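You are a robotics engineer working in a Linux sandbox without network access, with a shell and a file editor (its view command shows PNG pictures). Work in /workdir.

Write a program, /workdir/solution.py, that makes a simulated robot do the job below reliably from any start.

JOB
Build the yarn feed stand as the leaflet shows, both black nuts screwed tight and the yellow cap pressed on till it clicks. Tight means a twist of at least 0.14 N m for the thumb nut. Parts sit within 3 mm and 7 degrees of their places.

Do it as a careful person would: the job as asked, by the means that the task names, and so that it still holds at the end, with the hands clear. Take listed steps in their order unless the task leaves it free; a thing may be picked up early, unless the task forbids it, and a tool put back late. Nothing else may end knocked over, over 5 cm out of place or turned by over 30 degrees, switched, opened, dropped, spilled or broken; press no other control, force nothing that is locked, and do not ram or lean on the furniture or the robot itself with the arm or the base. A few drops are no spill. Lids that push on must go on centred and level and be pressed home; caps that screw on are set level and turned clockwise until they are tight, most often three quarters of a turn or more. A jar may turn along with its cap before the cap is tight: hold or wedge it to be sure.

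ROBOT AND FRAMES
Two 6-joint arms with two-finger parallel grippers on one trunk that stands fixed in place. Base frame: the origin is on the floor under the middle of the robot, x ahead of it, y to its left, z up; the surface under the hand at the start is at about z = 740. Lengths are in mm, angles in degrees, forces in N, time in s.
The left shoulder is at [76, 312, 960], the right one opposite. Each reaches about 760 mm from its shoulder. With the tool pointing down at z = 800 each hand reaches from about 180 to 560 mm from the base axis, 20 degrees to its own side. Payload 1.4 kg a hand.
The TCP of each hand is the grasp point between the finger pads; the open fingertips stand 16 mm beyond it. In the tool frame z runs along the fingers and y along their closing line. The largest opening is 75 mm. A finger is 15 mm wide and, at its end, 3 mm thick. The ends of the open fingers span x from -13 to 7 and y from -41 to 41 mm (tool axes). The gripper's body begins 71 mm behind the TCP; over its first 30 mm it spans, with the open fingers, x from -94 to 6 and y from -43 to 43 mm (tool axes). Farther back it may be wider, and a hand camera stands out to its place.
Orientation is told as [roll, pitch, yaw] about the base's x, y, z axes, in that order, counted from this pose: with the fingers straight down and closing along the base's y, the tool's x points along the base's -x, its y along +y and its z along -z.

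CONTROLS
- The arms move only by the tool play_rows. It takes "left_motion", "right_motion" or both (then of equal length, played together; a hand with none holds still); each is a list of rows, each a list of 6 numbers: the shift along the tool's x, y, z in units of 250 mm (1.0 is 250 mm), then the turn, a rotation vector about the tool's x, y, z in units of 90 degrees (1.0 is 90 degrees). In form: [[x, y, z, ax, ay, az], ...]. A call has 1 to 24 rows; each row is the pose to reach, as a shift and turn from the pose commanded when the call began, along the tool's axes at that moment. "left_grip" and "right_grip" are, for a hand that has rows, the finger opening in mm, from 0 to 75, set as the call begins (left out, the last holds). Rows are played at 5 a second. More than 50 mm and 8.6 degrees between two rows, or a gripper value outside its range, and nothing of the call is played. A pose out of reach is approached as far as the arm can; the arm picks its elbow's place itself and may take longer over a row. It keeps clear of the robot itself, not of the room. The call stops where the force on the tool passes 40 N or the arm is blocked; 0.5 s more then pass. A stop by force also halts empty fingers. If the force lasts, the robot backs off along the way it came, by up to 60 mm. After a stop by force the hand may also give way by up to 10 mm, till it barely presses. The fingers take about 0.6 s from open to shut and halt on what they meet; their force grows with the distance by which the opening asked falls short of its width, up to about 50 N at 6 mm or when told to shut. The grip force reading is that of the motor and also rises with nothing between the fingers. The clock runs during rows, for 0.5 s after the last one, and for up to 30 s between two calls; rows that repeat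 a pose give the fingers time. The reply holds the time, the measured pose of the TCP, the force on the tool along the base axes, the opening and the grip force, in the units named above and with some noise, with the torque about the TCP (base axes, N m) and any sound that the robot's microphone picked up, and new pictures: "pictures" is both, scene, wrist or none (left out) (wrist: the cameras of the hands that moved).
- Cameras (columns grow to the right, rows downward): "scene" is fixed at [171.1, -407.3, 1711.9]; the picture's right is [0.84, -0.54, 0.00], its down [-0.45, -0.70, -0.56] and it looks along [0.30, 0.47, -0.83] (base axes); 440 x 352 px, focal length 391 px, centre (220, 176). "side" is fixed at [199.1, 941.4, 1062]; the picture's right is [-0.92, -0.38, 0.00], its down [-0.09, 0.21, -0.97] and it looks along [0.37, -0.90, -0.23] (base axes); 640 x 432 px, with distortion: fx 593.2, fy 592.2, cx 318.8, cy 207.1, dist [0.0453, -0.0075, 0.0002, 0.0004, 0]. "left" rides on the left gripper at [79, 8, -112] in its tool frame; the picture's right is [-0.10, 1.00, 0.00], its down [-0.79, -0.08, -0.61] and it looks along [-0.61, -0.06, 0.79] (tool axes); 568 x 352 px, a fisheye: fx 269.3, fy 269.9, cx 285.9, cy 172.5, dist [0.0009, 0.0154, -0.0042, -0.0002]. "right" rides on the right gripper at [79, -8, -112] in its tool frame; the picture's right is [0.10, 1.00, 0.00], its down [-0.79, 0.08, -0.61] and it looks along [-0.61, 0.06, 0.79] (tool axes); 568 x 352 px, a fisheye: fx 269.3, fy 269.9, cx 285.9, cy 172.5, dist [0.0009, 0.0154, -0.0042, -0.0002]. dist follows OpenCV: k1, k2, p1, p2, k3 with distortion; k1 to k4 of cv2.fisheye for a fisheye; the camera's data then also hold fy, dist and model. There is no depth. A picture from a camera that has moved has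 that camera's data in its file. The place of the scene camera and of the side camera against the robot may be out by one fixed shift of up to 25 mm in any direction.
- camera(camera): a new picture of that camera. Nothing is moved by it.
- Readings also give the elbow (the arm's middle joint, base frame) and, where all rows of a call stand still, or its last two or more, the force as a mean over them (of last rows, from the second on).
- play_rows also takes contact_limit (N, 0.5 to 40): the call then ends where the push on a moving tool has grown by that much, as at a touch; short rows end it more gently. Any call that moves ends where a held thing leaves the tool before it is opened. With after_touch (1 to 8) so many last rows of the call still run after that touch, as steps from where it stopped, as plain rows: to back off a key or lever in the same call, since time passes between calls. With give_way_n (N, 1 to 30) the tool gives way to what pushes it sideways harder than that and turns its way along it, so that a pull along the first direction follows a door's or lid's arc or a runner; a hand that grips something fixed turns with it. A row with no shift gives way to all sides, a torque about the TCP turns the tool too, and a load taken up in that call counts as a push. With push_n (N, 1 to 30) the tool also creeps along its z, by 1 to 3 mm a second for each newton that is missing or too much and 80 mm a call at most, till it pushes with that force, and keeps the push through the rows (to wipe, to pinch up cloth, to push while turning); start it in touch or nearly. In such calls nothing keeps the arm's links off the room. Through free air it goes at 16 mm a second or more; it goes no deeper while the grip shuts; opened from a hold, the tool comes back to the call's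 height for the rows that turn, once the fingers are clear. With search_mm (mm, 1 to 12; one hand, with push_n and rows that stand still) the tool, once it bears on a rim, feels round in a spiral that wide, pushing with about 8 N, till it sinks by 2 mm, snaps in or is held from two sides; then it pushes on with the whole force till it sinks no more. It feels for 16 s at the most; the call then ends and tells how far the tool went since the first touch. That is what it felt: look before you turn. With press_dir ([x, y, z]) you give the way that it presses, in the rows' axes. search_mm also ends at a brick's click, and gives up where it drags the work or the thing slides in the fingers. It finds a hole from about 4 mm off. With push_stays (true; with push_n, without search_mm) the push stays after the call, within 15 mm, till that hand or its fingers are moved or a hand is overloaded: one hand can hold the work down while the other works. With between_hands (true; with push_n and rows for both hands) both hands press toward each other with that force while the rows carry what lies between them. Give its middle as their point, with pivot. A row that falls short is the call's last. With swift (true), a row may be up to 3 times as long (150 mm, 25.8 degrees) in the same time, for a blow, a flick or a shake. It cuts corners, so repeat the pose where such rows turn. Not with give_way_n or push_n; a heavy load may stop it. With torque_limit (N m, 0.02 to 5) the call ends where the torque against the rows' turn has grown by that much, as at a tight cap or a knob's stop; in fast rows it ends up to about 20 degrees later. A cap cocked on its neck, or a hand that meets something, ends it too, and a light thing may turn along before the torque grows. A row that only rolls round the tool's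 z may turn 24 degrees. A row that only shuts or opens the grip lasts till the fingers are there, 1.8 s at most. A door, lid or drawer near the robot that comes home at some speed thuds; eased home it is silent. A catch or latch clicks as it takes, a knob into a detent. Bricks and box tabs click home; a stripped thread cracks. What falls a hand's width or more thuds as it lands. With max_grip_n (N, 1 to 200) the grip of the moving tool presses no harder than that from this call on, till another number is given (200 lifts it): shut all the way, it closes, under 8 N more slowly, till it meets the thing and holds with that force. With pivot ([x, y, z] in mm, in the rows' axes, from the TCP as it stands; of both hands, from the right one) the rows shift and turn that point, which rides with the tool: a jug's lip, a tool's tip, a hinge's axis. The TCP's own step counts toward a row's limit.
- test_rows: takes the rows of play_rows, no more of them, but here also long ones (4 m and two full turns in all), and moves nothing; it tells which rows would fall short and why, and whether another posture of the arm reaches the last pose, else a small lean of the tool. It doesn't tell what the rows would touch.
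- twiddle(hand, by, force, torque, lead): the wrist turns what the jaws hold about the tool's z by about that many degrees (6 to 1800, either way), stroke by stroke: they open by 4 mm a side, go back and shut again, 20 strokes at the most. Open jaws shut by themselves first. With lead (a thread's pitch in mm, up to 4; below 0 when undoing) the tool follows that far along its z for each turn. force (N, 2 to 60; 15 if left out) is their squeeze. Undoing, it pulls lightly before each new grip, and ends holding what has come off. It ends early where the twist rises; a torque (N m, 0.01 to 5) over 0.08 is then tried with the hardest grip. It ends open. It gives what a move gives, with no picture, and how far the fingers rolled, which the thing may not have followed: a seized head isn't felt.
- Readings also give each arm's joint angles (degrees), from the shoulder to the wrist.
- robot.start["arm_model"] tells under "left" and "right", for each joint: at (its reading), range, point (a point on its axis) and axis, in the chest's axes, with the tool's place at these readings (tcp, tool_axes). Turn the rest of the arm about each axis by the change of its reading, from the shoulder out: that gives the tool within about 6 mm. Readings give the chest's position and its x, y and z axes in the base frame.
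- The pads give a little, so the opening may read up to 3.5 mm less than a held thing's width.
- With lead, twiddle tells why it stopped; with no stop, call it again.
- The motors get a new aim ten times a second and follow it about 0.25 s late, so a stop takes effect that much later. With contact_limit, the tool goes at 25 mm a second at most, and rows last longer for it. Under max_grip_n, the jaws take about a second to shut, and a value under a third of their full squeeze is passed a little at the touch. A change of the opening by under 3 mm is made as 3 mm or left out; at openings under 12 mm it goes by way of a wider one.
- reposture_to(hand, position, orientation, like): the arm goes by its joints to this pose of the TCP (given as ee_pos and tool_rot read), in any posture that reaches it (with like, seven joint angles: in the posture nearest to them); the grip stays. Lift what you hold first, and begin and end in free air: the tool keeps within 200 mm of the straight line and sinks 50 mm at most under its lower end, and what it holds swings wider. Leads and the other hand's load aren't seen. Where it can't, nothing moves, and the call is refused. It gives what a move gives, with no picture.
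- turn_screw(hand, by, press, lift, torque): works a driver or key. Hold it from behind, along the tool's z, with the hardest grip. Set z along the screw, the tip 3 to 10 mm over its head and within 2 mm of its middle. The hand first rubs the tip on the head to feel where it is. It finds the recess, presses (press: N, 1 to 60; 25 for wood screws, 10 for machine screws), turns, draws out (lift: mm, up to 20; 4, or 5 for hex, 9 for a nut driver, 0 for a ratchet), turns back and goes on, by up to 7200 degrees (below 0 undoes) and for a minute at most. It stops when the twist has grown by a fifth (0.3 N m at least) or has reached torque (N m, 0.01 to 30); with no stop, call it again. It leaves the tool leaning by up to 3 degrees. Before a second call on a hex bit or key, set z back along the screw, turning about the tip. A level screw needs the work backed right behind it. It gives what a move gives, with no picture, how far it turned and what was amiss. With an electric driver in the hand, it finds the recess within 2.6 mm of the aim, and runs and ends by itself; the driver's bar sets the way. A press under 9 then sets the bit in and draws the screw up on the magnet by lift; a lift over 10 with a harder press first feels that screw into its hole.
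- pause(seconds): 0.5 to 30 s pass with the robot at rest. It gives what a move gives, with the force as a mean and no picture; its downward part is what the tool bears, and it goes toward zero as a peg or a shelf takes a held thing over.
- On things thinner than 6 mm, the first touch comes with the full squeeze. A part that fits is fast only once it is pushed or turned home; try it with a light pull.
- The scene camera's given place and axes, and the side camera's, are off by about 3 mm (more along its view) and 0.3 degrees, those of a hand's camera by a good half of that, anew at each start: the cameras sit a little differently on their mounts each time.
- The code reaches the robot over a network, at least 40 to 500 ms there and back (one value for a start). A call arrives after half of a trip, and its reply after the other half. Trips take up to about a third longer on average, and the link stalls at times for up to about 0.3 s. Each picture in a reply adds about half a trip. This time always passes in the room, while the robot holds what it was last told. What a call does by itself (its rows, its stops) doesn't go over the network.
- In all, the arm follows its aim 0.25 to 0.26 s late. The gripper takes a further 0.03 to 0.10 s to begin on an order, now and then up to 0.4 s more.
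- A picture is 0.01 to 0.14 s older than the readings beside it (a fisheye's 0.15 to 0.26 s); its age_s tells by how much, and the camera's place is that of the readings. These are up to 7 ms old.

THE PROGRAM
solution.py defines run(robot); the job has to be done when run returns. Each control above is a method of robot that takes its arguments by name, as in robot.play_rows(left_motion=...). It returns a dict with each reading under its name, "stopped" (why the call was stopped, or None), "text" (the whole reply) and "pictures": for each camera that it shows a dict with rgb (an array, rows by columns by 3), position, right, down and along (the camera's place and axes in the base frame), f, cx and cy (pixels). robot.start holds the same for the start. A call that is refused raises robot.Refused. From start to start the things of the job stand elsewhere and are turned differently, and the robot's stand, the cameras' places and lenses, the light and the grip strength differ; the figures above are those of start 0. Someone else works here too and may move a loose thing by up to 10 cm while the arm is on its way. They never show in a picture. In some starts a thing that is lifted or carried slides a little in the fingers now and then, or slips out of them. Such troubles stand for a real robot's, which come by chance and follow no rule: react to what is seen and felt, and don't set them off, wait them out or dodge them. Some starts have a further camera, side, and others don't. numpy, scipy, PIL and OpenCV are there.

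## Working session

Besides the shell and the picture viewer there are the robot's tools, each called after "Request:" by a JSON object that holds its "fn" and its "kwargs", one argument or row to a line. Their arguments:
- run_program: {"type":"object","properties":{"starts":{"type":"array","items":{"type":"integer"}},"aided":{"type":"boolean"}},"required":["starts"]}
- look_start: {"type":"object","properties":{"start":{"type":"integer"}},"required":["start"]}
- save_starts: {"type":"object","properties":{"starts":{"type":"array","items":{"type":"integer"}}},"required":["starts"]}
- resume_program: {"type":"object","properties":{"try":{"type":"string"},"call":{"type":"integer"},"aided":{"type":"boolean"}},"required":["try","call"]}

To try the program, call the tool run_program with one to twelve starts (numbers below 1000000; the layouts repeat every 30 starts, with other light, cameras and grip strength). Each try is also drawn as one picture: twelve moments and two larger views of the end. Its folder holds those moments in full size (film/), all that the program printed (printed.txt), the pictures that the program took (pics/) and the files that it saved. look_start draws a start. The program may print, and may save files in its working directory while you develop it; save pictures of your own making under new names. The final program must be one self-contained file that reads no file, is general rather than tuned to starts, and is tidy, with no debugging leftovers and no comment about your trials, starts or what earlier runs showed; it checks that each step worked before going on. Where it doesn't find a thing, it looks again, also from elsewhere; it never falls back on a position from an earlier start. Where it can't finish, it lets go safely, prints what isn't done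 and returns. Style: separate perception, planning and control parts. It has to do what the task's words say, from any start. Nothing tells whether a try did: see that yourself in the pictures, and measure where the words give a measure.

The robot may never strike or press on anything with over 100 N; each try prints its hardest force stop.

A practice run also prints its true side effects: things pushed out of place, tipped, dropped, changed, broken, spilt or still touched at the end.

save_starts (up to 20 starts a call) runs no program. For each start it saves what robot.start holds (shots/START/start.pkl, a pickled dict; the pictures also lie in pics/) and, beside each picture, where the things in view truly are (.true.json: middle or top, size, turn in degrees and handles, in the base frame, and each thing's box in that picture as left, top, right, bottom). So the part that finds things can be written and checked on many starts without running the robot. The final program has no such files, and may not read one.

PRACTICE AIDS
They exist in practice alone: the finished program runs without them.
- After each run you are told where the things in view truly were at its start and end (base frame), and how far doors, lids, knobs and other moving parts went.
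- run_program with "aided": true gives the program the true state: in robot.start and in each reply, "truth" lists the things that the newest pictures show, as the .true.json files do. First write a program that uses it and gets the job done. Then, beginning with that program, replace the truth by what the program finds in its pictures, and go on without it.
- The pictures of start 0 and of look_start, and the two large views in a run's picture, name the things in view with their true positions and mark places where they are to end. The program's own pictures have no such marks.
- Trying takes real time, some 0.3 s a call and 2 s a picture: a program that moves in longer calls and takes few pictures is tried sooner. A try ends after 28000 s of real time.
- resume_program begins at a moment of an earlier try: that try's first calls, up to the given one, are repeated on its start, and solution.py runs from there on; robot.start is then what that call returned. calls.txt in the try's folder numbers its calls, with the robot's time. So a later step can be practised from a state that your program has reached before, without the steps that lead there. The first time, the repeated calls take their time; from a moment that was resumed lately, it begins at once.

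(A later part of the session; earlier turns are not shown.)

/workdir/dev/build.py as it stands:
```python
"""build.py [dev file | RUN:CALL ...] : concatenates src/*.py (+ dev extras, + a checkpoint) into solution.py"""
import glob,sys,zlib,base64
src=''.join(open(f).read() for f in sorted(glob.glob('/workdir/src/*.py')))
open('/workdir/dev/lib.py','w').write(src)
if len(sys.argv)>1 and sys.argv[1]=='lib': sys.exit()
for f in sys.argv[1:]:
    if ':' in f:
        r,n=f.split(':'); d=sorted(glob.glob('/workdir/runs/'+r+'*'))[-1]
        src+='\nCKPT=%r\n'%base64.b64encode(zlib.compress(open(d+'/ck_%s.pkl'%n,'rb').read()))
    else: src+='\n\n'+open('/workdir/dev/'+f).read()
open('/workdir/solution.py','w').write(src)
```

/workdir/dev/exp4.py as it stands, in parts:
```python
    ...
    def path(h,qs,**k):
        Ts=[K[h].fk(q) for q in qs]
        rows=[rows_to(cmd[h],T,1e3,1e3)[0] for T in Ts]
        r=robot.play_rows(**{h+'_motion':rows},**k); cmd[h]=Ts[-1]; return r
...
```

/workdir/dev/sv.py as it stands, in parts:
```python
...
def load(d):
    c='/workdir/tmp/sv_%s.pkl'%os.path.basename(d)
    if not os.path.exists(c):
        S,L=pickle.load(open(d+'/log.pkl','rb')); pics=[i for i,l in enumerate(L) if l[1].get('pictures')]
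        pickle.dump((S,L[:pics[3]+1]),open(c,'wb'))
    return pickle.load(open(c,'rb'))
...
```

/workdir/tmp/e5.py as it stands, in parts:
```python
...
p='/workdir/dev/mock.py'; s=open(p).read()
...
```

```bash
cd /workdir && sed -n 260,600p src/f_job.py; cat dev/harness.py dev/exp12.py
```

```text
        grip = invert(thing.pose) @ arm.hand.pose
        for spot in bare_spots(self.world, thing, np.eye(4)):
            frames = arm.plan.turned(thing.shape, spot.resting)
            if arm.plan.placing_cost(frames, [grip], spot, handling_of(thing).opening).min() < 3:
                return self.set_down(arm, thing, spot)

    def set_down(self, arm, thing, spot):
        frame = spot.resting @ arm.plan.facing(thing, handling_of(thing), spot)
        self.retire(self.rig.other(arm))
        self.hover(arm, thing, shift(z=12) @ frame)
        with suppress(BadGrip):
            self.look_at_held(arm, thing)
        self.bring(arm, thing, shift(z=6) @ frame)
        self.bring(arm, thing, shift(z=-3) @ frame, learn=False)
        note("set down", (invert(frame) @ thing.pose)[:3, 3], round(lean_of(thing.pose) / DEG, 1))
        thing.put(None, frame, spread((3, 3, 0.2), (0, 0, 3 * DEG * bool(thing.shape.period))))
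        self.let_go(arm, handling_of(thing).opening)
        arm.back_off(35)
        if not self.rig.look(*self.arms.values()).get(thing):
            thing.lose()
            raise Trouble(f"the {thing.kind} does not stand where it was put")

    # ---------------------------------------------------------------- fitting

    def holding(self, arm, thing, frame):
        return arm.reach(frame @ invert(thing.pose) @ arm.hand.pose)

    def hover(self, arm, thing, frame):
        goal = self.holding(arm, thing, frame)
        arm.travel(goal - arm.run_in(goal))

    def bring(self, arm, thing, frame, **options):
        """A fine move that brings the held thing straight down to this pose."""
        arm.settle(self.holding(arm, thing, frame), (invert(arm.hand.pose) @ thing.pose)[:3, 3], **options)

    def present(self, arm, thing, place, facing):
        """Holds the thing just over its place, with both cameras on it."""
        self.retire(self.rig.other(arm))
        self.hover(arm, thing, place.frame(place.tip + 8) @ facing)
        self.watch(arm, place.frame(place.tip)[:3, 3])
        self.look_at_held(arm, thing)
        self.bring(arm, thing, place.frame(place.tip + 6) @ facing)
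        self.look_at_held(arm, thing, place.carrier)

    def engage(self, arm, thing, place, facing, depth=6.0, enough=3.0):
        """Brings the thing's foot past the tip of its place, feeling round where it lands on the rim."""
        def entered(what):
            past = place.tip - place.height(thing)
            if 0.3 * enough < past < enough + 2:
                place.carrier.nudged()
                arm.hand.strained()
                self.rig.look(*self.arms.values())
            note("  ", what, place.offset(thing)[:2], round(past, 1), round(place.tip - place.height(thing), 1), arm.force)
            return place.tip - place.height(thing) > enough

        for attempt in range(1, 13):
            self.bring(arm, thing, place.frame(place.tip - depth) @ facing, learn=False)
            if entered("land"):
                return
            for widest in (2.0, 2.6):
                arm.rub(thing.pose[:3, 3], place.frame(0)[:3, 3], 1.5, widest)
                if entered("rub"):
                    return
            self.bring(arm, thing, place.frame(place.tip + 6) @ facing)
            if attempt % 2 == 0:
                self.watch(arm, place.frame(place.tip)[:3, 3])
            self.look_at_held(arm, thing, place.carrier)
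        raise BadGrip(f"the {thing.kind} does not go on")

    def lower(self, arm, thing, place, facing):
        """Takes the thing down its axis until it rests or goes no farther."""
        stride = 12
        for _ in range(6):
            height = place.offset(thing)[2]
            goal = place.frame(place.rest + max(height - stride, -2.5)) @ facing
            arm.glide(goal @ invert(thing.pose) @ arm.hand.pose, pace=6)
            note("   lower", place.offset(thing), arm.force)
            if place.offset(thing)[2] > max(4, height - stride + 6):
                arm.rub(thing.pose[:3, 3], place.frame(0)[:3, 3], 2.5, 2.0)
                note("   rub", place.offset(thing), arm.force)
            if place.offset(thing)[2] < 3 or place.offset(thing)[2] > height - 6:
                return
            stride = 28

    def lodge(self, thing, place, height):
        """From now on the thing belongs to its place, and is expected at this height on its axis."""
        yaw = yaw_of(invert(place.frame(0)) @ thing.pose) if thing.kind == "guide bar" else 0.0
        thing.put(place.carrier, upright([*place.at, height], wrap(yaw, np.pi)),
                  spread((0.4, 0.4, 1.0), (DEG, DEG, 2 * DEG * (thing.kind == "guide bar"))))
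        thing.place, thing.seated = place, False

    def check_on(self, arm, thing, place, leeway):
        """Makes sure by sight that the held thing is on its axis and may be let go."""
        arm.ease()
        arm.hand.strained()
        self.look_at_held(arm, thing, place.carrier)
        note("check on", place.offset(thing))
        if np.linalg.norm(place.offset(thing)) > leeway:
            raise Trouble(f"the {thing.kind} has not gone on")

    def let_go(self, arm, opening):
        arm.ease()
        arm.grip(opening)
        arm.hand.strained()

    def confirm(self, arm, thing, place, leeway=3.0):
        """Makes sure by sight that the thing sits in its place."""
        for _ in range(4):
            seen = self.rig.look(*self.arms.values()).get(thing)
            note("confirm", seen, place.offset(thing), round(lean_of(thing.pose) / DEG, 1))
            if seen and np.linalg.norm(place.offset(thing)) < leeway and lean_of(thing.pose) < 7 * DEG:
                thing.seated = True
                return
            target = apply(thing.pose, thing.shape.centre)
            self.retire(self.rig.other(arm))
            self.view(arm, target)
            self.watch(arm, target)
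        thing.lose()
        raise Trouble(f"the {thing.kind} does not sit on the {place.name}")

    def nearest_arm(self, thing):
        return self.arms["left" if thing.pose[1, 3] > 0 else "right"]

    def drop_on(self, thing, place):
        """Fits a part that slides home by its own weight."""
        arm, handling = self.nearest_arm(thing), handling_of(thing)
        if thing.place is not place:
            arm = self.fetch(thing, place)
            facing = arm.plan.facing(thing, handling, place)
            self.present(arm, thing, place, facing)
            self.engage(arm, thing, place, facing)
            self.lower(arm, thing, place, facing)
            self.lodge(thing, place, place.rest)
            self.let_go(arm, handling.opening)
            arm.back_off(30)
        self.confirm(arm, thing, place)

    # ---------------------------------------------------------------- the nuts

    def screw_on(self, nut, place):
        arm, handling = self.arms[place.side], handling_of(nut)
        if nut.place is place:
            self.confirm(arm, nut, place, leeway=9)
        else:
            arm = self.fetch(nut, place)
            self.start_thread(arm, nut, place, handling)
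        self.run_down(arm, nut, place, handling)
        arm.back_off(30)
        self.confirm(arm, nut, place)

    def start_thread(self, arm, nut, place, handling):
        grip, start, end = arm.plan.stroke(place.frame(place.mouth), [invert(nut.pose) @ arm.hand.pose], handling.opening)
        facing = upright([0, 0, 0], (start + 2 * end) / 3 if start - end < 90 * DEG else (start + end) / 2 + 20 * DEG)
        self.present(arm, nut, place, facing)
        self.engage(arm, nut, place, facing, depth=4.5, enough=1.5)
        self.retire(self.rig.other(arm))
        height, grip = place.height(nut), invert(nut.pose) @ arm.hand.pose
        self.lodge(nut, place, height)
        arm.check(arm.orbit(place.frame(height - 4), grip, end + wrap(yaw_of(facing) - end), end, 8 * DEG))
        self.let_go(arm, handling.opening)

    def run_down(self, arm, nut, place, handling):
        """Turns the nut stroke by stroke until it is tight."""
        grip, start, end = arm.plan.stroke(place.frame(place.rest), handling.grips, handling.opening)
        note("stroke", round(np.arccos(-grip[2, 2]) / DEG), round((start - end) / DEG))
        height, turned, unseen = place.height(nut), 0.0, 2 * np.pi
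        if np.linalg.norm((arm.hand.pose - nut.pose)[:3, 3]) > 20:
            self.retire(self.rig.other(arm))
            goal = arm.reach(place.frame(height) @ upright([0, 0, 0], start) @ grip)
            arm.travel(goal - 2.5 * arm.run_in(goal), opening=handling.opening)
            self.rig.look(arm)
            arm.settle(arm.reach(place.frame(height) @ upright([0, 0, 0], start) @ grip))
        while turned < 10 * 2 * np.pi:
            self.regrip(arm, place.frame(height), grip, start)
            if unseen > 1.9 * np.pi:
                nut.loosen(spread((0.2, 0.2, 1.5), 0))
                if self.rig.look(arm).get(nut):
                    height, unseen = place.height(nut), 0.0
                note("  nut at", round(height, 2), unseen)
            self.pinch(arm, handling, 30)
            resists = self.turn(arm, place.frame(height - 1), grip, start, end, height < place.rest + 2)
            arm.grip(handling.opening)
            turned, unseen = turned + start - end, unseen + start - end
            height -= THREAD_PITCH * (start - end) / (2 * np.pi)
            due, height = height < place.rest - 0.5, max(height, place.rest)
            self.lodge(nut, place, height)
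            if resists or due:
                self.regrip(arm, place.frame(height), grip, (start + end) / 2 + 15 * DEG)
                if self.tighten(arm, place.frame(height), handling):
                    return
        raise Trouble("the nut does not get tight")

    def regrip(self, arm, axis, grip, yaw):
        """Takes the open fingers back round the nut."""
        now = invert(axis) @ arm.hand.pose
        start = yaw + wrap(np.arctan2(-now[0, 1], now[1, 1]) - yaw + 80 * DEG) - 80 * DEG
        goal = axis @ upright([0, 0, 0], yaw) @ grip
        off = untwist(invert(axis @ upright([0, 0, 0], start) @ grip) @ arm.hand.pose)
        if np.linalg.norm(off[:3]) > 5 or np.linalg.norm(off[3:]) > 4 * DEG:
            arm.glide(axis @ upright([0, 0, 4], start) @ grip)
        arm.check(arm.orbit(axis @ shift(z=1), grip, start, yaw, 14 * DEG))
        for _ in range(3):
            note("  back", (invert(goal) @ arm.hand.pose)[:3, 3])
            if np.linalg.norm((invert(goal) @ arm.hand.pose)[:3, 3]) < 3.2:
                return
            arm.settle(arm.reach(goal))

    def pinch(self, arm, handling, squeeze):
        arm.grip(0, max_grip_n=squeeze)
        if abs(arm.hand.opening - handling.width + 1) > 4:
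            arm.grip(handling.opening)
            raise Trouble("the fingers have shut on nothing")

    def turn(self, arm, axis, grip, start, end, wary):
        """One stroke; a wary one goes in short stages and ends where the nut resists. Tells whether it did."""
        for a, b in pairwise(np.linspace(start, end, 5 if wary else 2)):
            stopped = arm.orbit(axis, grip, a, b)
            astray = (invert(axis @ upright([0, 0, 0], b) @ grip) @ arm.hand.pose)[:3, 3]
            note("  turned", round(b / DEG), arm.torque[2], astray, arm.hand.opening)
            if stopped or (wary and (arm.torque[2] > self.RESISTING or np.linalg.norm(astray) > 6)):
                return True
        return False

    def tighten(self, arm, axis, handling):
        """Twists with the hardest grip, a little more at a time so that the thread is safe. Tells if it holds."""
        self.pinch(arm, handling, 200)
        joints, grip, twists = arm.hand.joints, invert(axis) @ arm.hand.pose, []
        for ahead in np.arange(1.2, 9, 0.5) * DEG:
            goal = arm.plan.solve(axis @ upright([0, 0, 0], -ahead) @ grip, joints, arm.hand.slack)[0]
            arm.check(arm.play([arm.leading(joints, goal)] * 3))
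            twists.append(arm.torque[2])
            if len(twists) > 1 and min(twists[-2:]) > self.TIGHT or len(twists) > 5 and max(twists) < self.RESISTING:
                break
        note("  tighten", np.array(twists))
        arm.grip(handling.opening)
        return np.median(twists[-3:]) > self.TIGHT - 0.03

    # ---------------------------------------------------------------- the bar and the cap

    def pass_on(self, giver, bar, place):
        """The other hand takes the bar by its faces, the only way in which it can reach the mast's top."""
        taker = self.rig.other(giver)
        frame, grip = taker.plan.meeting(giver.plan, bar, BAR_BY_FACES, place)
        note("meeting", frame[:3, 3], round(yaw_of(frame) / DEG), untwist(grip))
        self.retire(taker)
        giver.travel(self.holding(giver, bar, frame))
        taker.travel(taker.reach(bar.pose @ grip @ shift(z=-55)), opening=60)
        self.look_at_held(giver, bar)
        for back in (25, 0, 0, 0):
            taker.steer(bar.pose @ grip @ shift(z=-back))
            self.rig.look(*self.arms.values())
            miss = untwist(invert(bar.pose @ grip) @ taker.hand.pose)
            note("  reach", miss[:3], miss[3:] / DEG)
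            if np.linalg.norm(miss[:3]) < 3.5:
                break
        taker.grip(0, max_grip_n=BAR_BY_FACES.squeeze)
        note("  shut", taker.hand.opening)
        if abs(taker.hand.opening - BAR_BY_FACES.width) > 4:
            taker.grip(60)
            taker.back_off(45)
            raise Trouble("the second hand did not get the bar")
        giver.grip(44)
        bar.pass_to(taker.hand)
        giver.back_off(40)
        taker.hand.strained()
        bar.loosen(spread((2, 2, 2), 2 * DEG))
        self.look_at_held(taker, bar)
        return taker

    def lay_on(self, bar, place):
        arm = self.nearest_arm(bar)
        if bar.place is not place:
            arm = self.fetch(bar)
            if arm.hand.opening > BAR_BY_FACES.width + 5:
                arm = self.pass_on(arm, bar, place)
            facing = arm.plan.facing(bar, BAR_BY_FACES, place)
            self.present(arm, bar, place, facing)
            self.engage(arm, bar, place, facing)
            self.find_tenon(arm, bar, place, facing)
            self.lower(arm, bar, place, facing)
            self.check_on(arm, bar, place, leeway=6)
            self.lodge(bar, place, place.rest)
            self.let_go(arm, BAR_BY_FACES.opening)
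            arm.back_off(45)
        self.confirm(arm, bar, place)

    def find_tenon(self, arm, bar, place, facing):
        """With the pin through the bar's hole, feels round until the hole drops over the tenon."""
        for attempt in range(12):
            arm.glide(place.frame(place.mouth - 4) @ facing @ invert(bar.pose) @ arm.hand.pose, pace=4)
            note("   tenon", place.offset(bar)[:2], round(place.mouth - place.height(bar), 1), arm.force)
            if place.height(bar) > place.mouth - 3:
                arm.rub(bar.pose[:3, 3], place.frame(0)[:3, 3], 1.5, (2.0, 2.6, 3.2)[attempt % 3])
                note("   rub", place.offset(bar)[:2], round(place.mouth - place.height(bar), 1), arm.force)
            if place.height(bar) < place.mouth - 3:
                return
            if attempt % 3 == 2:
                self.look_at_held(arm, bar, place.carrier)
        raise Trouble("the bar does not go over the tenon")

    def press_on(self, cap, place):
        arm, handling, clicks = self.arms[place.side], handling_of(cap), self.rig.clicks
        if cap.place is place:
            self.confirm(arm, cap, place, leeway=5)
            grip, cost = arm.plan.grasp(cap, handling)
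            self.retire(self.rig.other(arm))
            self.approach(arm, cap, handling, grip)
        else:
            arm = self.fetch(cap, place)
            facing = arm.plan.facing(cap, handling, place)
            self.present(arm, cap, place, facing)
            self.engage(arm, cap, place, facing)
        point = cap.pose[:3, 3]
        self.pinch(arm, handling, 200)
        for force in range(4, 33, 2):
            stopped = arm.play(arm.plan.steps([arm.aim, arm.bearing_down(point, [0, 0, -force])], 8, 3 * DEG))
            note("  press", force, arm.force, arm.torque)
            if self.rig.clicks > clicks or stopped:
                break
        if self.rig.clicks == clicks and cap.held_by():
            self.check_on(arm, cap, place, leeway=4)
        self.lodge(cap, place, place.rest)
        self.let_go(arm, handling.opening)
        arm.back_off(30)
        self.confirm(arm, cap, place)
        if self.rig.clicks == clicks:
            raise Trouble("the cap has not clicked")


def run(robot):
    job = Job(robot)
    try:
        job.build()
    except Trouble as trouble:
        print(f"Giving up: {trouble}.")
        for kind, _, place, _ in job.steps:
            print(f"Not done: {kind} on the {place.name}.")
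    job.leave()
import pickle,time,os,traceback,io,zlib,base64
np.set_printoptions(precision=2,suppress=True,linewidth=200)
CUR=[None]; RIG=[None]; TRACE={}; _NF=[]
def note(*w):
    if not _NF: _NF.append(open('notes.txt','w'))
    print('[%d %.0f]'%(CUR[0].n,CUR[0].t),*w,file=_NF[0],flush=True)
class Logged:
    def __init__(s,robot): s.r=robot; s.start=robot.start; s.log=[]; s.Refused=robot.Refused; s.n=0; s.t=0; s.first=0
    def __getattr__(s,name):
        if name.startswith('__') or name=='r': raise AttributeError(name)
        def f(**k):
            r=getattr(s.r,name)(**k); s.n=getattr(s.r,'at',None) if REPLAY else s.n+1; s.log.append((name,k,r)); s.t=r.get('time_s',s.t)
            RANDOM.bit_generator.state=np.random.default_rng(s.n).bit_generator.state
            if r.get('stopped'): note('STOPPED',r['stopped'][:70])
            if r.get('heard'): note('HEARD',r['heard'])
            for l in r['text'].split('\n'):
                if 'out of reach' in l: note('SHORT',l)
            return r
        return f
    def save(s): pickle.dump((s.start,s.log),open('log.pkl','wb')); open('first.txt','w').write(str(s.first))
REPLAY=False
def run(robot):
    robot=Logged(robot); CUR[0]=robot
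    try: experiment(robot)
    except Exception: print(traceback.format_exc()[-600:]); note('CRASH',traceback.format_exc())
    if not REPLAY: robot.save()
_read=Rig.read
def _rd(self,reply): _read(self,reply); RIG[0]=self
Rig.read=_rd
_lose=Thing.lose
def _ls(self): note('LOST',self.kind,self.pose[:3,3].round()); _lose(self)
Thing.lose=_ls
_disc=World.discover
def _dc(self,thing,view,*a,**k):
    r=_disc(self,thing,view,*a,**k)
    if r and CUR[0].n>12: note('FOUND',thing.kind,thing.pose[:3,3].round())
    return r
World.discover=_dc
_rem=World.rematch
def _rm(self,thing,match):
    b=thing.pose; r=_rem(self,thing,match)
    if r: note('shifted',match.view.hand.side,thing.kind,(untwist(invert(b)@thing.pose)*[1,1,1,57,57,57]).round(1),'%.2f %.0f'%(match.edge_share,match.surprise))
    return r
World.rematch=_rm
class _Pk(pickle.Pickler):
    def persistent_id(s,o):
        if isinstance(o,type) and globals().get(o.__name__) is o: return ('c',o.__name__)
        if isinstance(o,Logged): return ('r',0)
        if isinstance(o,Shape): return ('s',[k for k,v in SHAPES.items() if v is o][0])
class _Un(pickle.Unpickler):
    def persistent_load(s,p): return globals()[p[1]] if p[0]=='c' else CUR[0] if p[0]=='r' else SHAPES[p[1]]
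def checkpoint(job,name=''):
    if not REPLAY: _Pk(open('ck_%d.pkl'%CUR[0].n,'wb')).dump((CUR[0].n,job,RANDOM.bit_generator.state))
    note('checkpoint',name)
CKPT=None
def restore():
    n,job,RANDOM.bit_generator.state=_Un(io.BytesIO(zlib.decompress(base64.b64decode(CKPT)))).load(); CUR[0].n=CUR[0].first=n; return job
if 'Job' in globals():
    _eng=Job.engage
    def _en(self,arm,thing,*a,**k):
        if thing.kind in('guide bar','cap'): checkpoint(self,thing.kind+' held')
        return _eng(self,arm,thing,*a,**k)
    Job.engage=_en
STEPS=range(15)
_co=Job.carry_out
def _carry(self,kind,side,place,fit): checkpoint(self,kind+' '+side); return _co(self,kind,side,place,fit)
Job.carry_out=_carry
_init=Trouble.__init__
def _ti(self,*a): note('TROUBLE',*a); _init(self,*a)
Trouble.__init__=_ti
def experiment(robot):
    if CKPT: j=restore()
    else:
        j=Job(robot); j.survey(); j.steps=[j.steps[i] for i in STEPS]
    try:
        while j.steps:
            j.carry_out(*j.steps[0]); j.steps.pop(0)
        note('DONE')
    except Trouble as t: print('GAVE UP',t)
    j.leave()
```

```bash
cd /workdir && cat dev/sv.py dev/ed.py dev/ov.py; ls runs | tail -40
```

```text
"""sv.py [-v] RUNGLOB... : replays the four survey views of logged runs with dev/lib.py and compares with the truth"""
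import os,sys,glob,pickle,time
os.environ['OMP_NUM_THREADS']=os.environ['OPENBLAS_NUM_THREADS']='1'
sys.path.insert(0,'/workdir/dev')
import lib,cv2
from lib import *
cv2.setNumThreads(1)
np.set_printoptions(precision=2,suppress=True,linewidth=200)
V='-v' in sys.argv
NAME={'feed stand base':'base','square mast':'mast','mast cap':'cap'}
def load(d):
    c='/workdir/tmp/sv_%s.pkl'%os.path.basename(d)
    if not os.path.exists(c):
        S,L=pickle.load(open(d+'/log.pkl','rb')); pics=[i for i,l in enumerate(L) if l[1].get('pictures')]
        pickle.dump((S,L[:pics[3]+1]),open(c,'wb'))
    return pickle.load(open(c,'rb'))
class R: pass
def feed(S,L,each=None):
    r=R(); r.start=S; rig=Rig(r)
    for name,k,rep in L:
        for s,a in rig.arms.items():
            if s+'_motion' in k:
                a.command=a.command@twist(np.array(k[s+'_motion'][-1])*Arm.ROW_UNITS); a.aim=a.chain.solve(a.command,np.radians(rep[s+'_joint angles'])[Chain.JOINTS])[0]
        rig.read(rep)
        if k.get('pictures'):
            rig.world.survey([View(rep['pictures'][s],a.hand) for s,a in rig.arms.items() if s+'_motion' in k])
            if each: each(rig.world)
    return rig.world
def truth(S,L):
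    T={}
    for rep in [S]+[l[2] for l in L]:
        for t in rep.get('truth') or []:
            k=NAME.get(t['name'],t['name'])
            if k=='yarn cone': k='red cone' if t['centre'][1]<0 else 'blue cone'
            T[(k,*(np.array(t['centre'][:2])//1))]=np.array(t['centre'])
    return T
if V:
    _c=Match.convincing
    def c(s):
        r=_c(s); kind=[k for k,v in SHAPES.items() if v is s.shape][0]
        if kind in os.environ.get('K','base'): print('   ',kind,(s.view.hand.camera@s.frame)[:3,3].round(),'len %d exp %.2f edge %.2f col %.2f contr %.2f sur %.0f'%(s.length,s.exposure,s.edge_share,s.colour_share,s.contrast,s.surprise),r)
        return r
    Match.convincing=c
if __name__=='__main__':
  for d in sorted(x for g in sys.argv[1:] if g!='-v' for x in glob.glob('/workdir/runs/'+g+'*')):
    S,L=load(d); t0=time.time(); n=[]
    def each(w):
        n.append(sum(t.known for t in w.things))
        if V: print('view',len(n),[t.kind for t in w.things if not t.known])
    w=feed(S,L,each); T=truth(S,L); bad=[]
    b=[c for k,c in T.items() if k[0]=='base']; off=(w.one('base').pose[:2,3]-b[0][:2]) if b and w.one('base').known else 0
    for t in w.things:
        if not t.known: bad.append('no '+t.kind); continue
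        kinds=('tension disc','thumb nut') if t.kind=='strip' else ('mast',) if t.kind=='block' else (t.kind,)
        c=[c[:2] for k,c in T.items() if k[0] in kinds]
        if t.kind=='strip': c=[np.mean([p for p in c if p[1]*s>50],0) for s in(-1,1) if any(p[1]*s>50 for p in c)]
        if c and (e:=np.linalg.norm(np.array(c)-t.pose[:2,3]+off,axis=1).min())>25: bad.append('%s off %.0f at %s'%(t.kind,e,t.pose[:2,3].round()))
    print(os.path.basename(d),n,'%.0fs'%(time.time()-t0),bad if len(bad)<8 else 'MANY',flush=True)
def sub(f,a,b,n=1):
    import glob
    f=glob.glob('/workdir/src/'+f+'*')[0]
    s=open(f).read(); assert s.count(a)>=1,(f,a); assert n!=1 or s.count(a)==1,(f,a,s.count(a)); open(f,'w').write(s.replace(a,b))
def cut(f,a,b,new):
    """replace from the start of a up to (not including) b"""
    import glob
    f=glob.glob('/workdir/src/'+f+'*')[0]
    s=open(f).read(); assert s.count(a)==1,(f,a,s.count(a)); i=s.index(a); j=s.index(b,i+1) if b else len(s); open(f,'w').write(s[:i]+new+s[j:])
"""ov.py RUN FROMCK CALL[:side][@x,y,w] ... : replays run from checkpoint and draws the model after each of these calls -> tmp/m.png"""
import sys,glob,pickle,os,time,io
os.environ['OMP_NUM_THREADS']=os.environ['OPENBLAS_NUM_THREADS']='1'
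import numpy as np,cv2
d=sorted(glob.glob('/workdir/runs/'+sys.argv[1]+'*'))[-1]
S,LOG=pickle.load(open(d+'/log.pkl','rb'))
G={}; os.makedirs('/tmp/rp',exist_ok=True); os.chdir('/tmp/rp')
exec(compile(open(os.environ.get('SOL',d+'/solution.py')).read(),'solution.py','exec'),G)
ck=int(sys.argv[2]); first=int(open(d+'/first.txt').read()) if os.path.exists(d+'/first.txt') else 0; G['REPLAY']=True
want=[]
for a in sys.argv[3:]:
    a,_,c=a.partition('@'); n,_,s=a.partition(':'); want.append((int(n),s,[int(v) for v in c.split(',')] if c else None))
class End(BaseException): pass
class Fake:
    class Refused(Exception): pass
    start=S; n=at=max(ck,first)
    def __getattr__(s,name):
        def f(**k):
            while k.get('pictures') and s.n-first<len(LOG) and not LOG[s.n-first][1].get('pictures'): s.n+=1
            if s.n>=max(w[0] for w in want) or s.n-first>=len(LOG): raise End
            if k.get('pictures') or not LOG[s.n-first][1].get('pictures'): s.n+=1
            s.at=s.n; return LOG[s.n-first-1][2]
        return f
if ck:
    import zlib,base64
    G['CKPT']=base64.b64encode(zlib.compress(open(d+'/ck_%d.pkl'%ck,'rb').read()))
ims=[]; fake=Fake()
W=G['World']; sv=W.survey; acc=W.accept
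def accept(self,thing,m):
    b=thing.pose; acc(self,thing,m)
    if any(w[0]==fake.n for w in want): print(fake.n,m.view.hand.side,thing.kind,'share %.2f %.2f len %d sur %.0f'%(m.edge_share,m.colour_share,m.length,getattr(m,'surprise',0)),'moved',(G['untwist'](G['invert'](b)@thing.pose)*[1,1,1,57,57,57]).round(1))
W.accept=accept
def survey(self,views):
    r=sv(self,views)
    for view,(n,s,c) in [(v,w) for w in want for v in views]:
        if n==fake.n and s in('',view.hand.side[0]):
            im=(np.clip(view.rgb/1.9,0,1)**.8*255).astype(np.uint8)[...,::-1]
            x,y,w=c or (284,176,568); h=w*352//568; sc=640/w
            x,y=567-x,351-y
            M=np.array([[-sc,0,320+sc*x],[0,-sc,198+sc*y]]); big=cv2.warpAffine(im,M,(640,396),flags=cv2.INTER_CUBIC)
            for t in self.things:
                if t.known:
                    cam=view.hand.camera; fr=G['invert'](cam)@t.pose
                    others=[(G['invert'](p)@cam,so) for p,so in self.solids([t])+[q for h_ in self.hands.values() for q in h_.solids()]]
                    m=G['Match'](view,t.shape,fr,None,others)
                    for p in view.project(G['apply'](fr,m.edges[:,:3])):
                        cv2.circle(big,tuple((M@np.r_[p,1]*8).astype(int)),6,{True:(0,255,255),False:(0,0,255),None:(255,0,255)}[r.get(t)],-1,cv2.LINE_AA,3)
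            cv2.putText(big,'%d %s'%(n,view.hand.side),(5,18),0,.6,(0,255,255),2); ims.append(big)
    return r
W.survey=survey
if os.environ.get('PRE'): exec(os.environ['PRE'],G)
try: G['run'](fake)
except End: pass
cols=2
while len(ims)%cols: ims.append(ims[0]*0)
if ims: cv2.imwrite('/workdir/tmp/m.png',np.vstack([np.hstack(ims[i:i+cols]) for i in range(0,len(ims),cols)]))
if os.environ.get('POST'): G['LOG']=LOG; exec(os.environ['POST'],G)
018_start40
018_start41
019_start0
020_start0
021_start42
021_start43
021_start44
021_start45
021_start46
021_start48
021_start49
021_start50
021_start51
021_start52
021_start53
021_start54
022_start47
022_start55
022_start56
022_start57
022_start58
022_start59
022_start60
022_start61
022_start62
022_start63
022_start64
022_start65
023_start66
023_start67
023_start68
023_start69
023_start70
023_start71
023_start75
023_start77
023_start83
023_start85
023_start93
023_start94
```

```bash
cd /workdir && python3 dev/build.py lib && time python3 dev/sv.py 023 2>&1 | tail -30
```

```text
023_start66 [14, 17, 17, 19] 4s []
023_start67 [13, 19, 19, 19] 4s []
023_start68 [15, 17, 17, 17] 4s ['no block', 'no mast']
023_start69 [0, 0, 2, 15] 4s ['block off 408 at [ 353. -276.]', 'no wax ring', 'no tension disc', 'no thumb nut', 'no brass weight', 'mast off 408 at [ 353. -276.]']
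023_start70 [11, 16, 17, 19] 5s []
023_start71 [13, 17, 17, 17] 4s ['no block', 'no mast']
023_start75 [16, 19, 19, 19] 4s []
023_start77 [15, 17, 17, 18] 4s ['no cone seat']
023_start83 [17, 17, 17, 19] 4s []
023_start85 [13, 17, 17, 19] 5s []
023_start93 [18, 19, 19, 19] 4s []
023_start94 [0, 13, 14, 18] 5s ['no thumb nut']
real	0m50.163s
user	0m49.583s
sys	0m0.560s
```

```bash
cd /workdir && K=base,strip,block python3 dev/sv.py -v 023_start69 023_start94 2>&1 | tail -90; cat > dev/svim.py <<'E'
import sys,os; sys.path.insert(0,'/workdir/dev')
from sv import *
ims=[]
for g in sys.argv[1:]:
    d=glob.glob('/workdir/runs/'+g+'*')[0]; S,L=load(d)
    row=[p['rgb'][::-1,::-1,::-1] for l in L if l[1].get('pictures') for p in l[2]['pictures'].values()]
    ims+= [np.hstack(row[:2]),np.hstack(row[2:])]
cv2.imwrite('/workdir/tmp/m.png',np.vstack(ims))
E
python3 dev/svim.py 023_start69
```

```text
    base [482.  89. 733.] len 805 exp 0.74 edge 0.45 col 0.97 contr 0.96 sur 9 False
    base [483.  89. 733.] len 936 exp 0.65 edge 0.85 col 0.94 contr 0.94 sur 28 True
    strip [363. 326. 739.] len 571 exp 1.00 edge 1.00 col 0.69 contr 0.69 sur 7 True
    strip [363. 326. 739.] len 539 exp 1.00 edge 1.00 col 0.69 contr 0.69 sur 9 True
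    strip [ 703. -168.  740.] len 174 exp 0.61 edge 0.35 col 0.25 contr 0.25 sur 9 False
    strip [ 365. -219.  741.] len 300 exp 1.00 edge 0.97 col 0.67 contr 0.67 sur 2 True
    strip [ 365. -220.  741.] len 298 exp 1.00 edge 0.98 col 0.67 contr 0.67 sur 14 True
    strip [363. 326. 739.] len 540 exp 1.00 edge 1.00 col 0.69 contr 0.69 sur 39 True
    strip [364. 314. 740.] len 571 exp 1.00 edge 1.00 col 0.69 contr 0.69 sur 9 True
    strip [ 349. -231.  740.] len 301 exp 1.00 edge 0.97 col 0.67 contr 0.67 sur 1 True
    strip [364. 314. 740.] len 423 exp 0.00 edge 0.99 col 0.50 contr 0.50 sur 5 False
    strip [ 687. -189.  741.] len 179 exp 0.64 edge 0.33 col 0.22 contr 0.22 sur 8 False
    strip [ 350. -232.  740.] len 300 exp 1.00 edge 0.97 col 0.67 contr 0.67 sur 12 True
    strip [ 701. -176.  743.] len 117 exp 0.31 edge 0.26 col 0.32 contr 0.32 sur 62 False
    block [688. -99. 740.] len 52 exp 0.14 edge 0.25 col 0.89 contr 0.82 sur 7 False
    block [ 683. -112.  741.] len 59 exp 0.23 edge 0.60 col 0.74 contr 0.74 sur 18 False
    block [363. 285. 740.] len 302 exp 1.00 edge 0.35 col 0.59 contr 0.59 sur 2 False
    block [ 692. -100.  740.] len 52 exp 0.14 edge 0.49 col 1.00 contr 0.83 sur 7 False
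    block [ 685. -114.  740.] len 54 exp 0.18 edge 0.63 col 0.69 contr 0.69 sur 10 False
    block [368. 239. 739.] len 259 exp 1.00 edge 0.40 col 0.47 contr 0.47 sur 6 False
view 1 ['block', 'cone seat', 'brass weight', 'mast']
    block [ 346. -303.  740.] len 234 exp 0.98 edge 0.54 col 0.55 contr 0.53 sur 8 False
    block [ 355. -296.  740.] len 179 exp 0.87 edge 0.30 col 0.47 contr 0.47 sur 8 False
    block [ 361. -191.  740.] len 225 exp 0.97 edge 0.29 col 0.58 contr 0.58 sur 7 False
    block [344. 291. 740.] len 98 exp 0.72 edge 0.39 col 0.55 contr 0.55 sur 3 False
    block [ 356. -205.  740.] len 213 exp 0.88 edge 0.44 col 0.64 contr 0.64 sur 10 False
    block [ 357. -204.  740.] len 215 exp 0.90 edge 0.40 col 0.64 contr 0.64 sur 15 False
view 2 ['block', 'brass weight', 'mast']
    block [ 350. -210.  740.] len 212 exp 0.99 edge 0.20 col 0.53 contr 0.53 sur 1 False
    block [ 369. -161.  740.] len 285 exp 1.00 edge 0.47 col 0.49 contr 0.49 sur 10 False
    block [ 348. -266.  740.] len 195 exp 1.00 edge 0.28 col 0.45 contr 0.45 sur 1 False
    block [ 348. -266.  740.] len 196 exp 1.00 edge 0.26 col 0.46 contr 0.46 sur 11 False
    block [ 360. -192.  740.] len 209 exp 0.95 edge 0.31 col 0.49 contr 0.49 sur 2 False
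    block [ 363. -223.  740.] len 222 exp 0.97 edge 0.41 col 0.53 contr 0.53 sur 26 False
view 3 ['block', 'brass weight', 'mast']
    block [ 360. -201.  740.] len 300 exp 1.00 edge 0.27 col 0.68 contr 0.68 sur 0 False
    block [ 301. -300.  740.] len 49 exp 0.03 edge 0.43 col 1.00 contr 0.89 sur 3 False
    block [ 370. -165.  740.] len 318 exp 1.00 edge 0.45 col 0.54 contr 0.54 sur 16 False
    block [ 334. -295.  740.] len 129 exp 0.48 edge 0.77 col 0.63 contr 0.60 sur 2 False
    block [ 355. -204.  740.] len 277 exp 0.99 edge 0.31 col 0.68 contr 0.68 sur 9 False
    block [ 366. -174.  740.] len 284 exp 1.00 edge 0.30 col 0.48 contr 0.48 sur 5 False
view 4 ['block', 'mast']
023_start69 [15, 16, 16, 17] 5s MANY
    base [530.  21. 765.] len 837 exp 0.81 edge 0.44 col 0.97 contr 0.93 sur 19 False
    base [599. 136. 739.] len 255 exp 0.28 edge 0.30 col 1.00 contr 0.50 sur 6 False
    base [543. -30. 750.] len 950 exp 0.93 edge 0.40 col 0.83 contr 0.63 sur 5 False
    base [533.  17. 758.] len 942 exp 0.77 edge 0.72 col 0.93 contr 0.89 sur 32 True
    base [590. -43. 725.] len 795 exp 0.78 edge 0.34 col 0.87 contr 0.58 sur 3 False
    base [574. -46. 749.] len 788 exp 0.73 edge 0.31 col 0.81 contr 0.70 sur 8 False
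    strip [383. 295. 749.] len 397 exp 0.80 edge 0.98 col 0.72 contr 0.72 sur 33 True
    strip [ 788. -143.  742.] len 8 exp 0.00 edge 0.00 col 0.00 contr 0.00 sur 0 False
    strip [ 397. -244.  739.] len 271 exp 1.00 edge 0.99 col 0.69 contr 0.69 sur 6 True
    strip [401. 263. 749.] len 362 exp 0.66 edge 0.81 col 0.80 contr 0.79 sur 31 True
    strip [ 724. -125.  736.] len 38 exp 0.11 edge 0.65 col 1.00 contr 0.87 sur 28 False
    strip [383. 296. 749.] len 404 exp 0.82 edge 0.99 col 0.72 contr 0.72 sur 62 True
    strip [377. 305. 743.] len 402 exp 0.81 edge 0.98 col 0.72 contr 0.72 sur 20 True
    strip [ 414. -232.  740.] len 270 exp 1.00 edge 0.97 col 0.68 contr 0.68 sur 3 True
    strip [377. 305. 743.] len 402 exp 0.81 edge 0.98 col 0.71 contr 0.71 sur 14 True
    strip [736. -94. 737.] len 35 exp 0.10 edge 0.60 col 0.98 contr 0.84 sur 16 False
    strip [ 760. -167.  741.] len 97 exp 0.54 edge 0.36 col 0.21 contr 0.21 sur 20 False
    strip [ 415. -232.  740.] len 267 exp 1.00 edge 0.97 col 0.69 contr 0.69 sur 14 True
    block [ 729. -123.  741.] len 46 exp 0.14 edge 0.98 col 0.79 contr 0.79 sur 2 False
    block [ 740. -135.  740.] len 43 exp 0.20 edge 0.48 col 0.78 contr 0.78 sur 0 False
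    block [718. -99. 740.] len 22 exp 0.01 edge 0.00 col 0.00 contr 0.00 sur 0 False
    block [349. 359. 739.] len 266 exp 1.00 edge 0.25 col 0.49 contr 0.49 sur 4 False
    block [398. 287. 740.] len 239 exp 1.00 edge 0.35 col 0.54 contr 0.54 sur 1 False
    block [397. 245. 740.] len 146 exp 0.55 edge 0.25 col 0.73 contr 0.73 sur 13 False
view 1 ['block', 'blue cone', 'cone seat', 'wax ring', 'thumb nut', 'brass weight', 'mast']
    block [ 413. -210.  740.] len 230 exp 0.64 edge 0.33 col 0.79 contr 0.79 sur 2 False
    block [ 419. -308.  741.] len 289 exp 1.00 edge 0.41 col 0.53 contr 0.50 sur 6 False
    block [ 419. -308.  740.] len 288 exp 1.00 edge 0.40 col 0.56 contr 0.53 sur 4 False
    block [ 407. -213.  740.] len 241 exp 0.76 edge 0.33 col 0.66 contr 0.66 sur 12 False
    block [ 401. -214.  740.] len 266 exp 0.80 edge 0.26 col 0.71 contr 0.71 sur 5 False
    block [ 413. -173.  740.] len 214 exp 0.85 edge 0.61 col 0.43 contr 0.43 sur 4 False
view 2 ['block', 'brass weight', 'mast']
    block [419. 251. 740.] len 229 exp 0.97 edge 0.27 col 0.54 contr 0.54 sur 5 False
    block [ 410. -161.  740.] len 257 exp 1.00 edge 0.60 col 0.42 contr 0.42 sur 4 False
    block [ 415. -205.  740.] len 208 exp 0.97 edge 0.55 col 0.46 contr 0.46 sur 2 False
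    block [ 422. -267.  740.] len 182 exp 1.00 edge 0.49 col 0.45 contr 0.45 sur 0 False
    block [403. 246. 740.] len 194 exp 0.78 edge 0.29 col 0.63 contr 0.63 sur 9 False
    block [381. 266. 740.] len 125 exp 0.30 edge 0.54 col 0.87 contr 0.87 sur 42 False
view 3 ['block', 'brass weight', 'mast']
    block [ 386. -202.  740.] len 76 exp 0.04 edge 0.84 col 1.00 contr 1.00 sur 9 False
    block [ 704. -121.  740.] len 201 exp 0.98 edge 0.38 col 0.90 contr 0.77 sur 15 False
    block [ 710. -114.  740.] len 184 exp 0.92 edge 0.94 col 0.95 contr 0.95 sur 49 True
    block [ 710. -114.  740.] len 186 exp 0.93 edge 0.93 col 0.95 contr 0.93 sur 21 True
    block [ 710. -114.  740.] len 186 exp 0.96 edge 0.93 col 0.97 contr 0.94 sur 56 True
    block [737. -98. 740.] len 145 exp 0.70 edge 0.59 col 0.93 contr 0.71 sur 22 False
view 4 []
023_start94 [12, 16, 16, 19] 5s []
```

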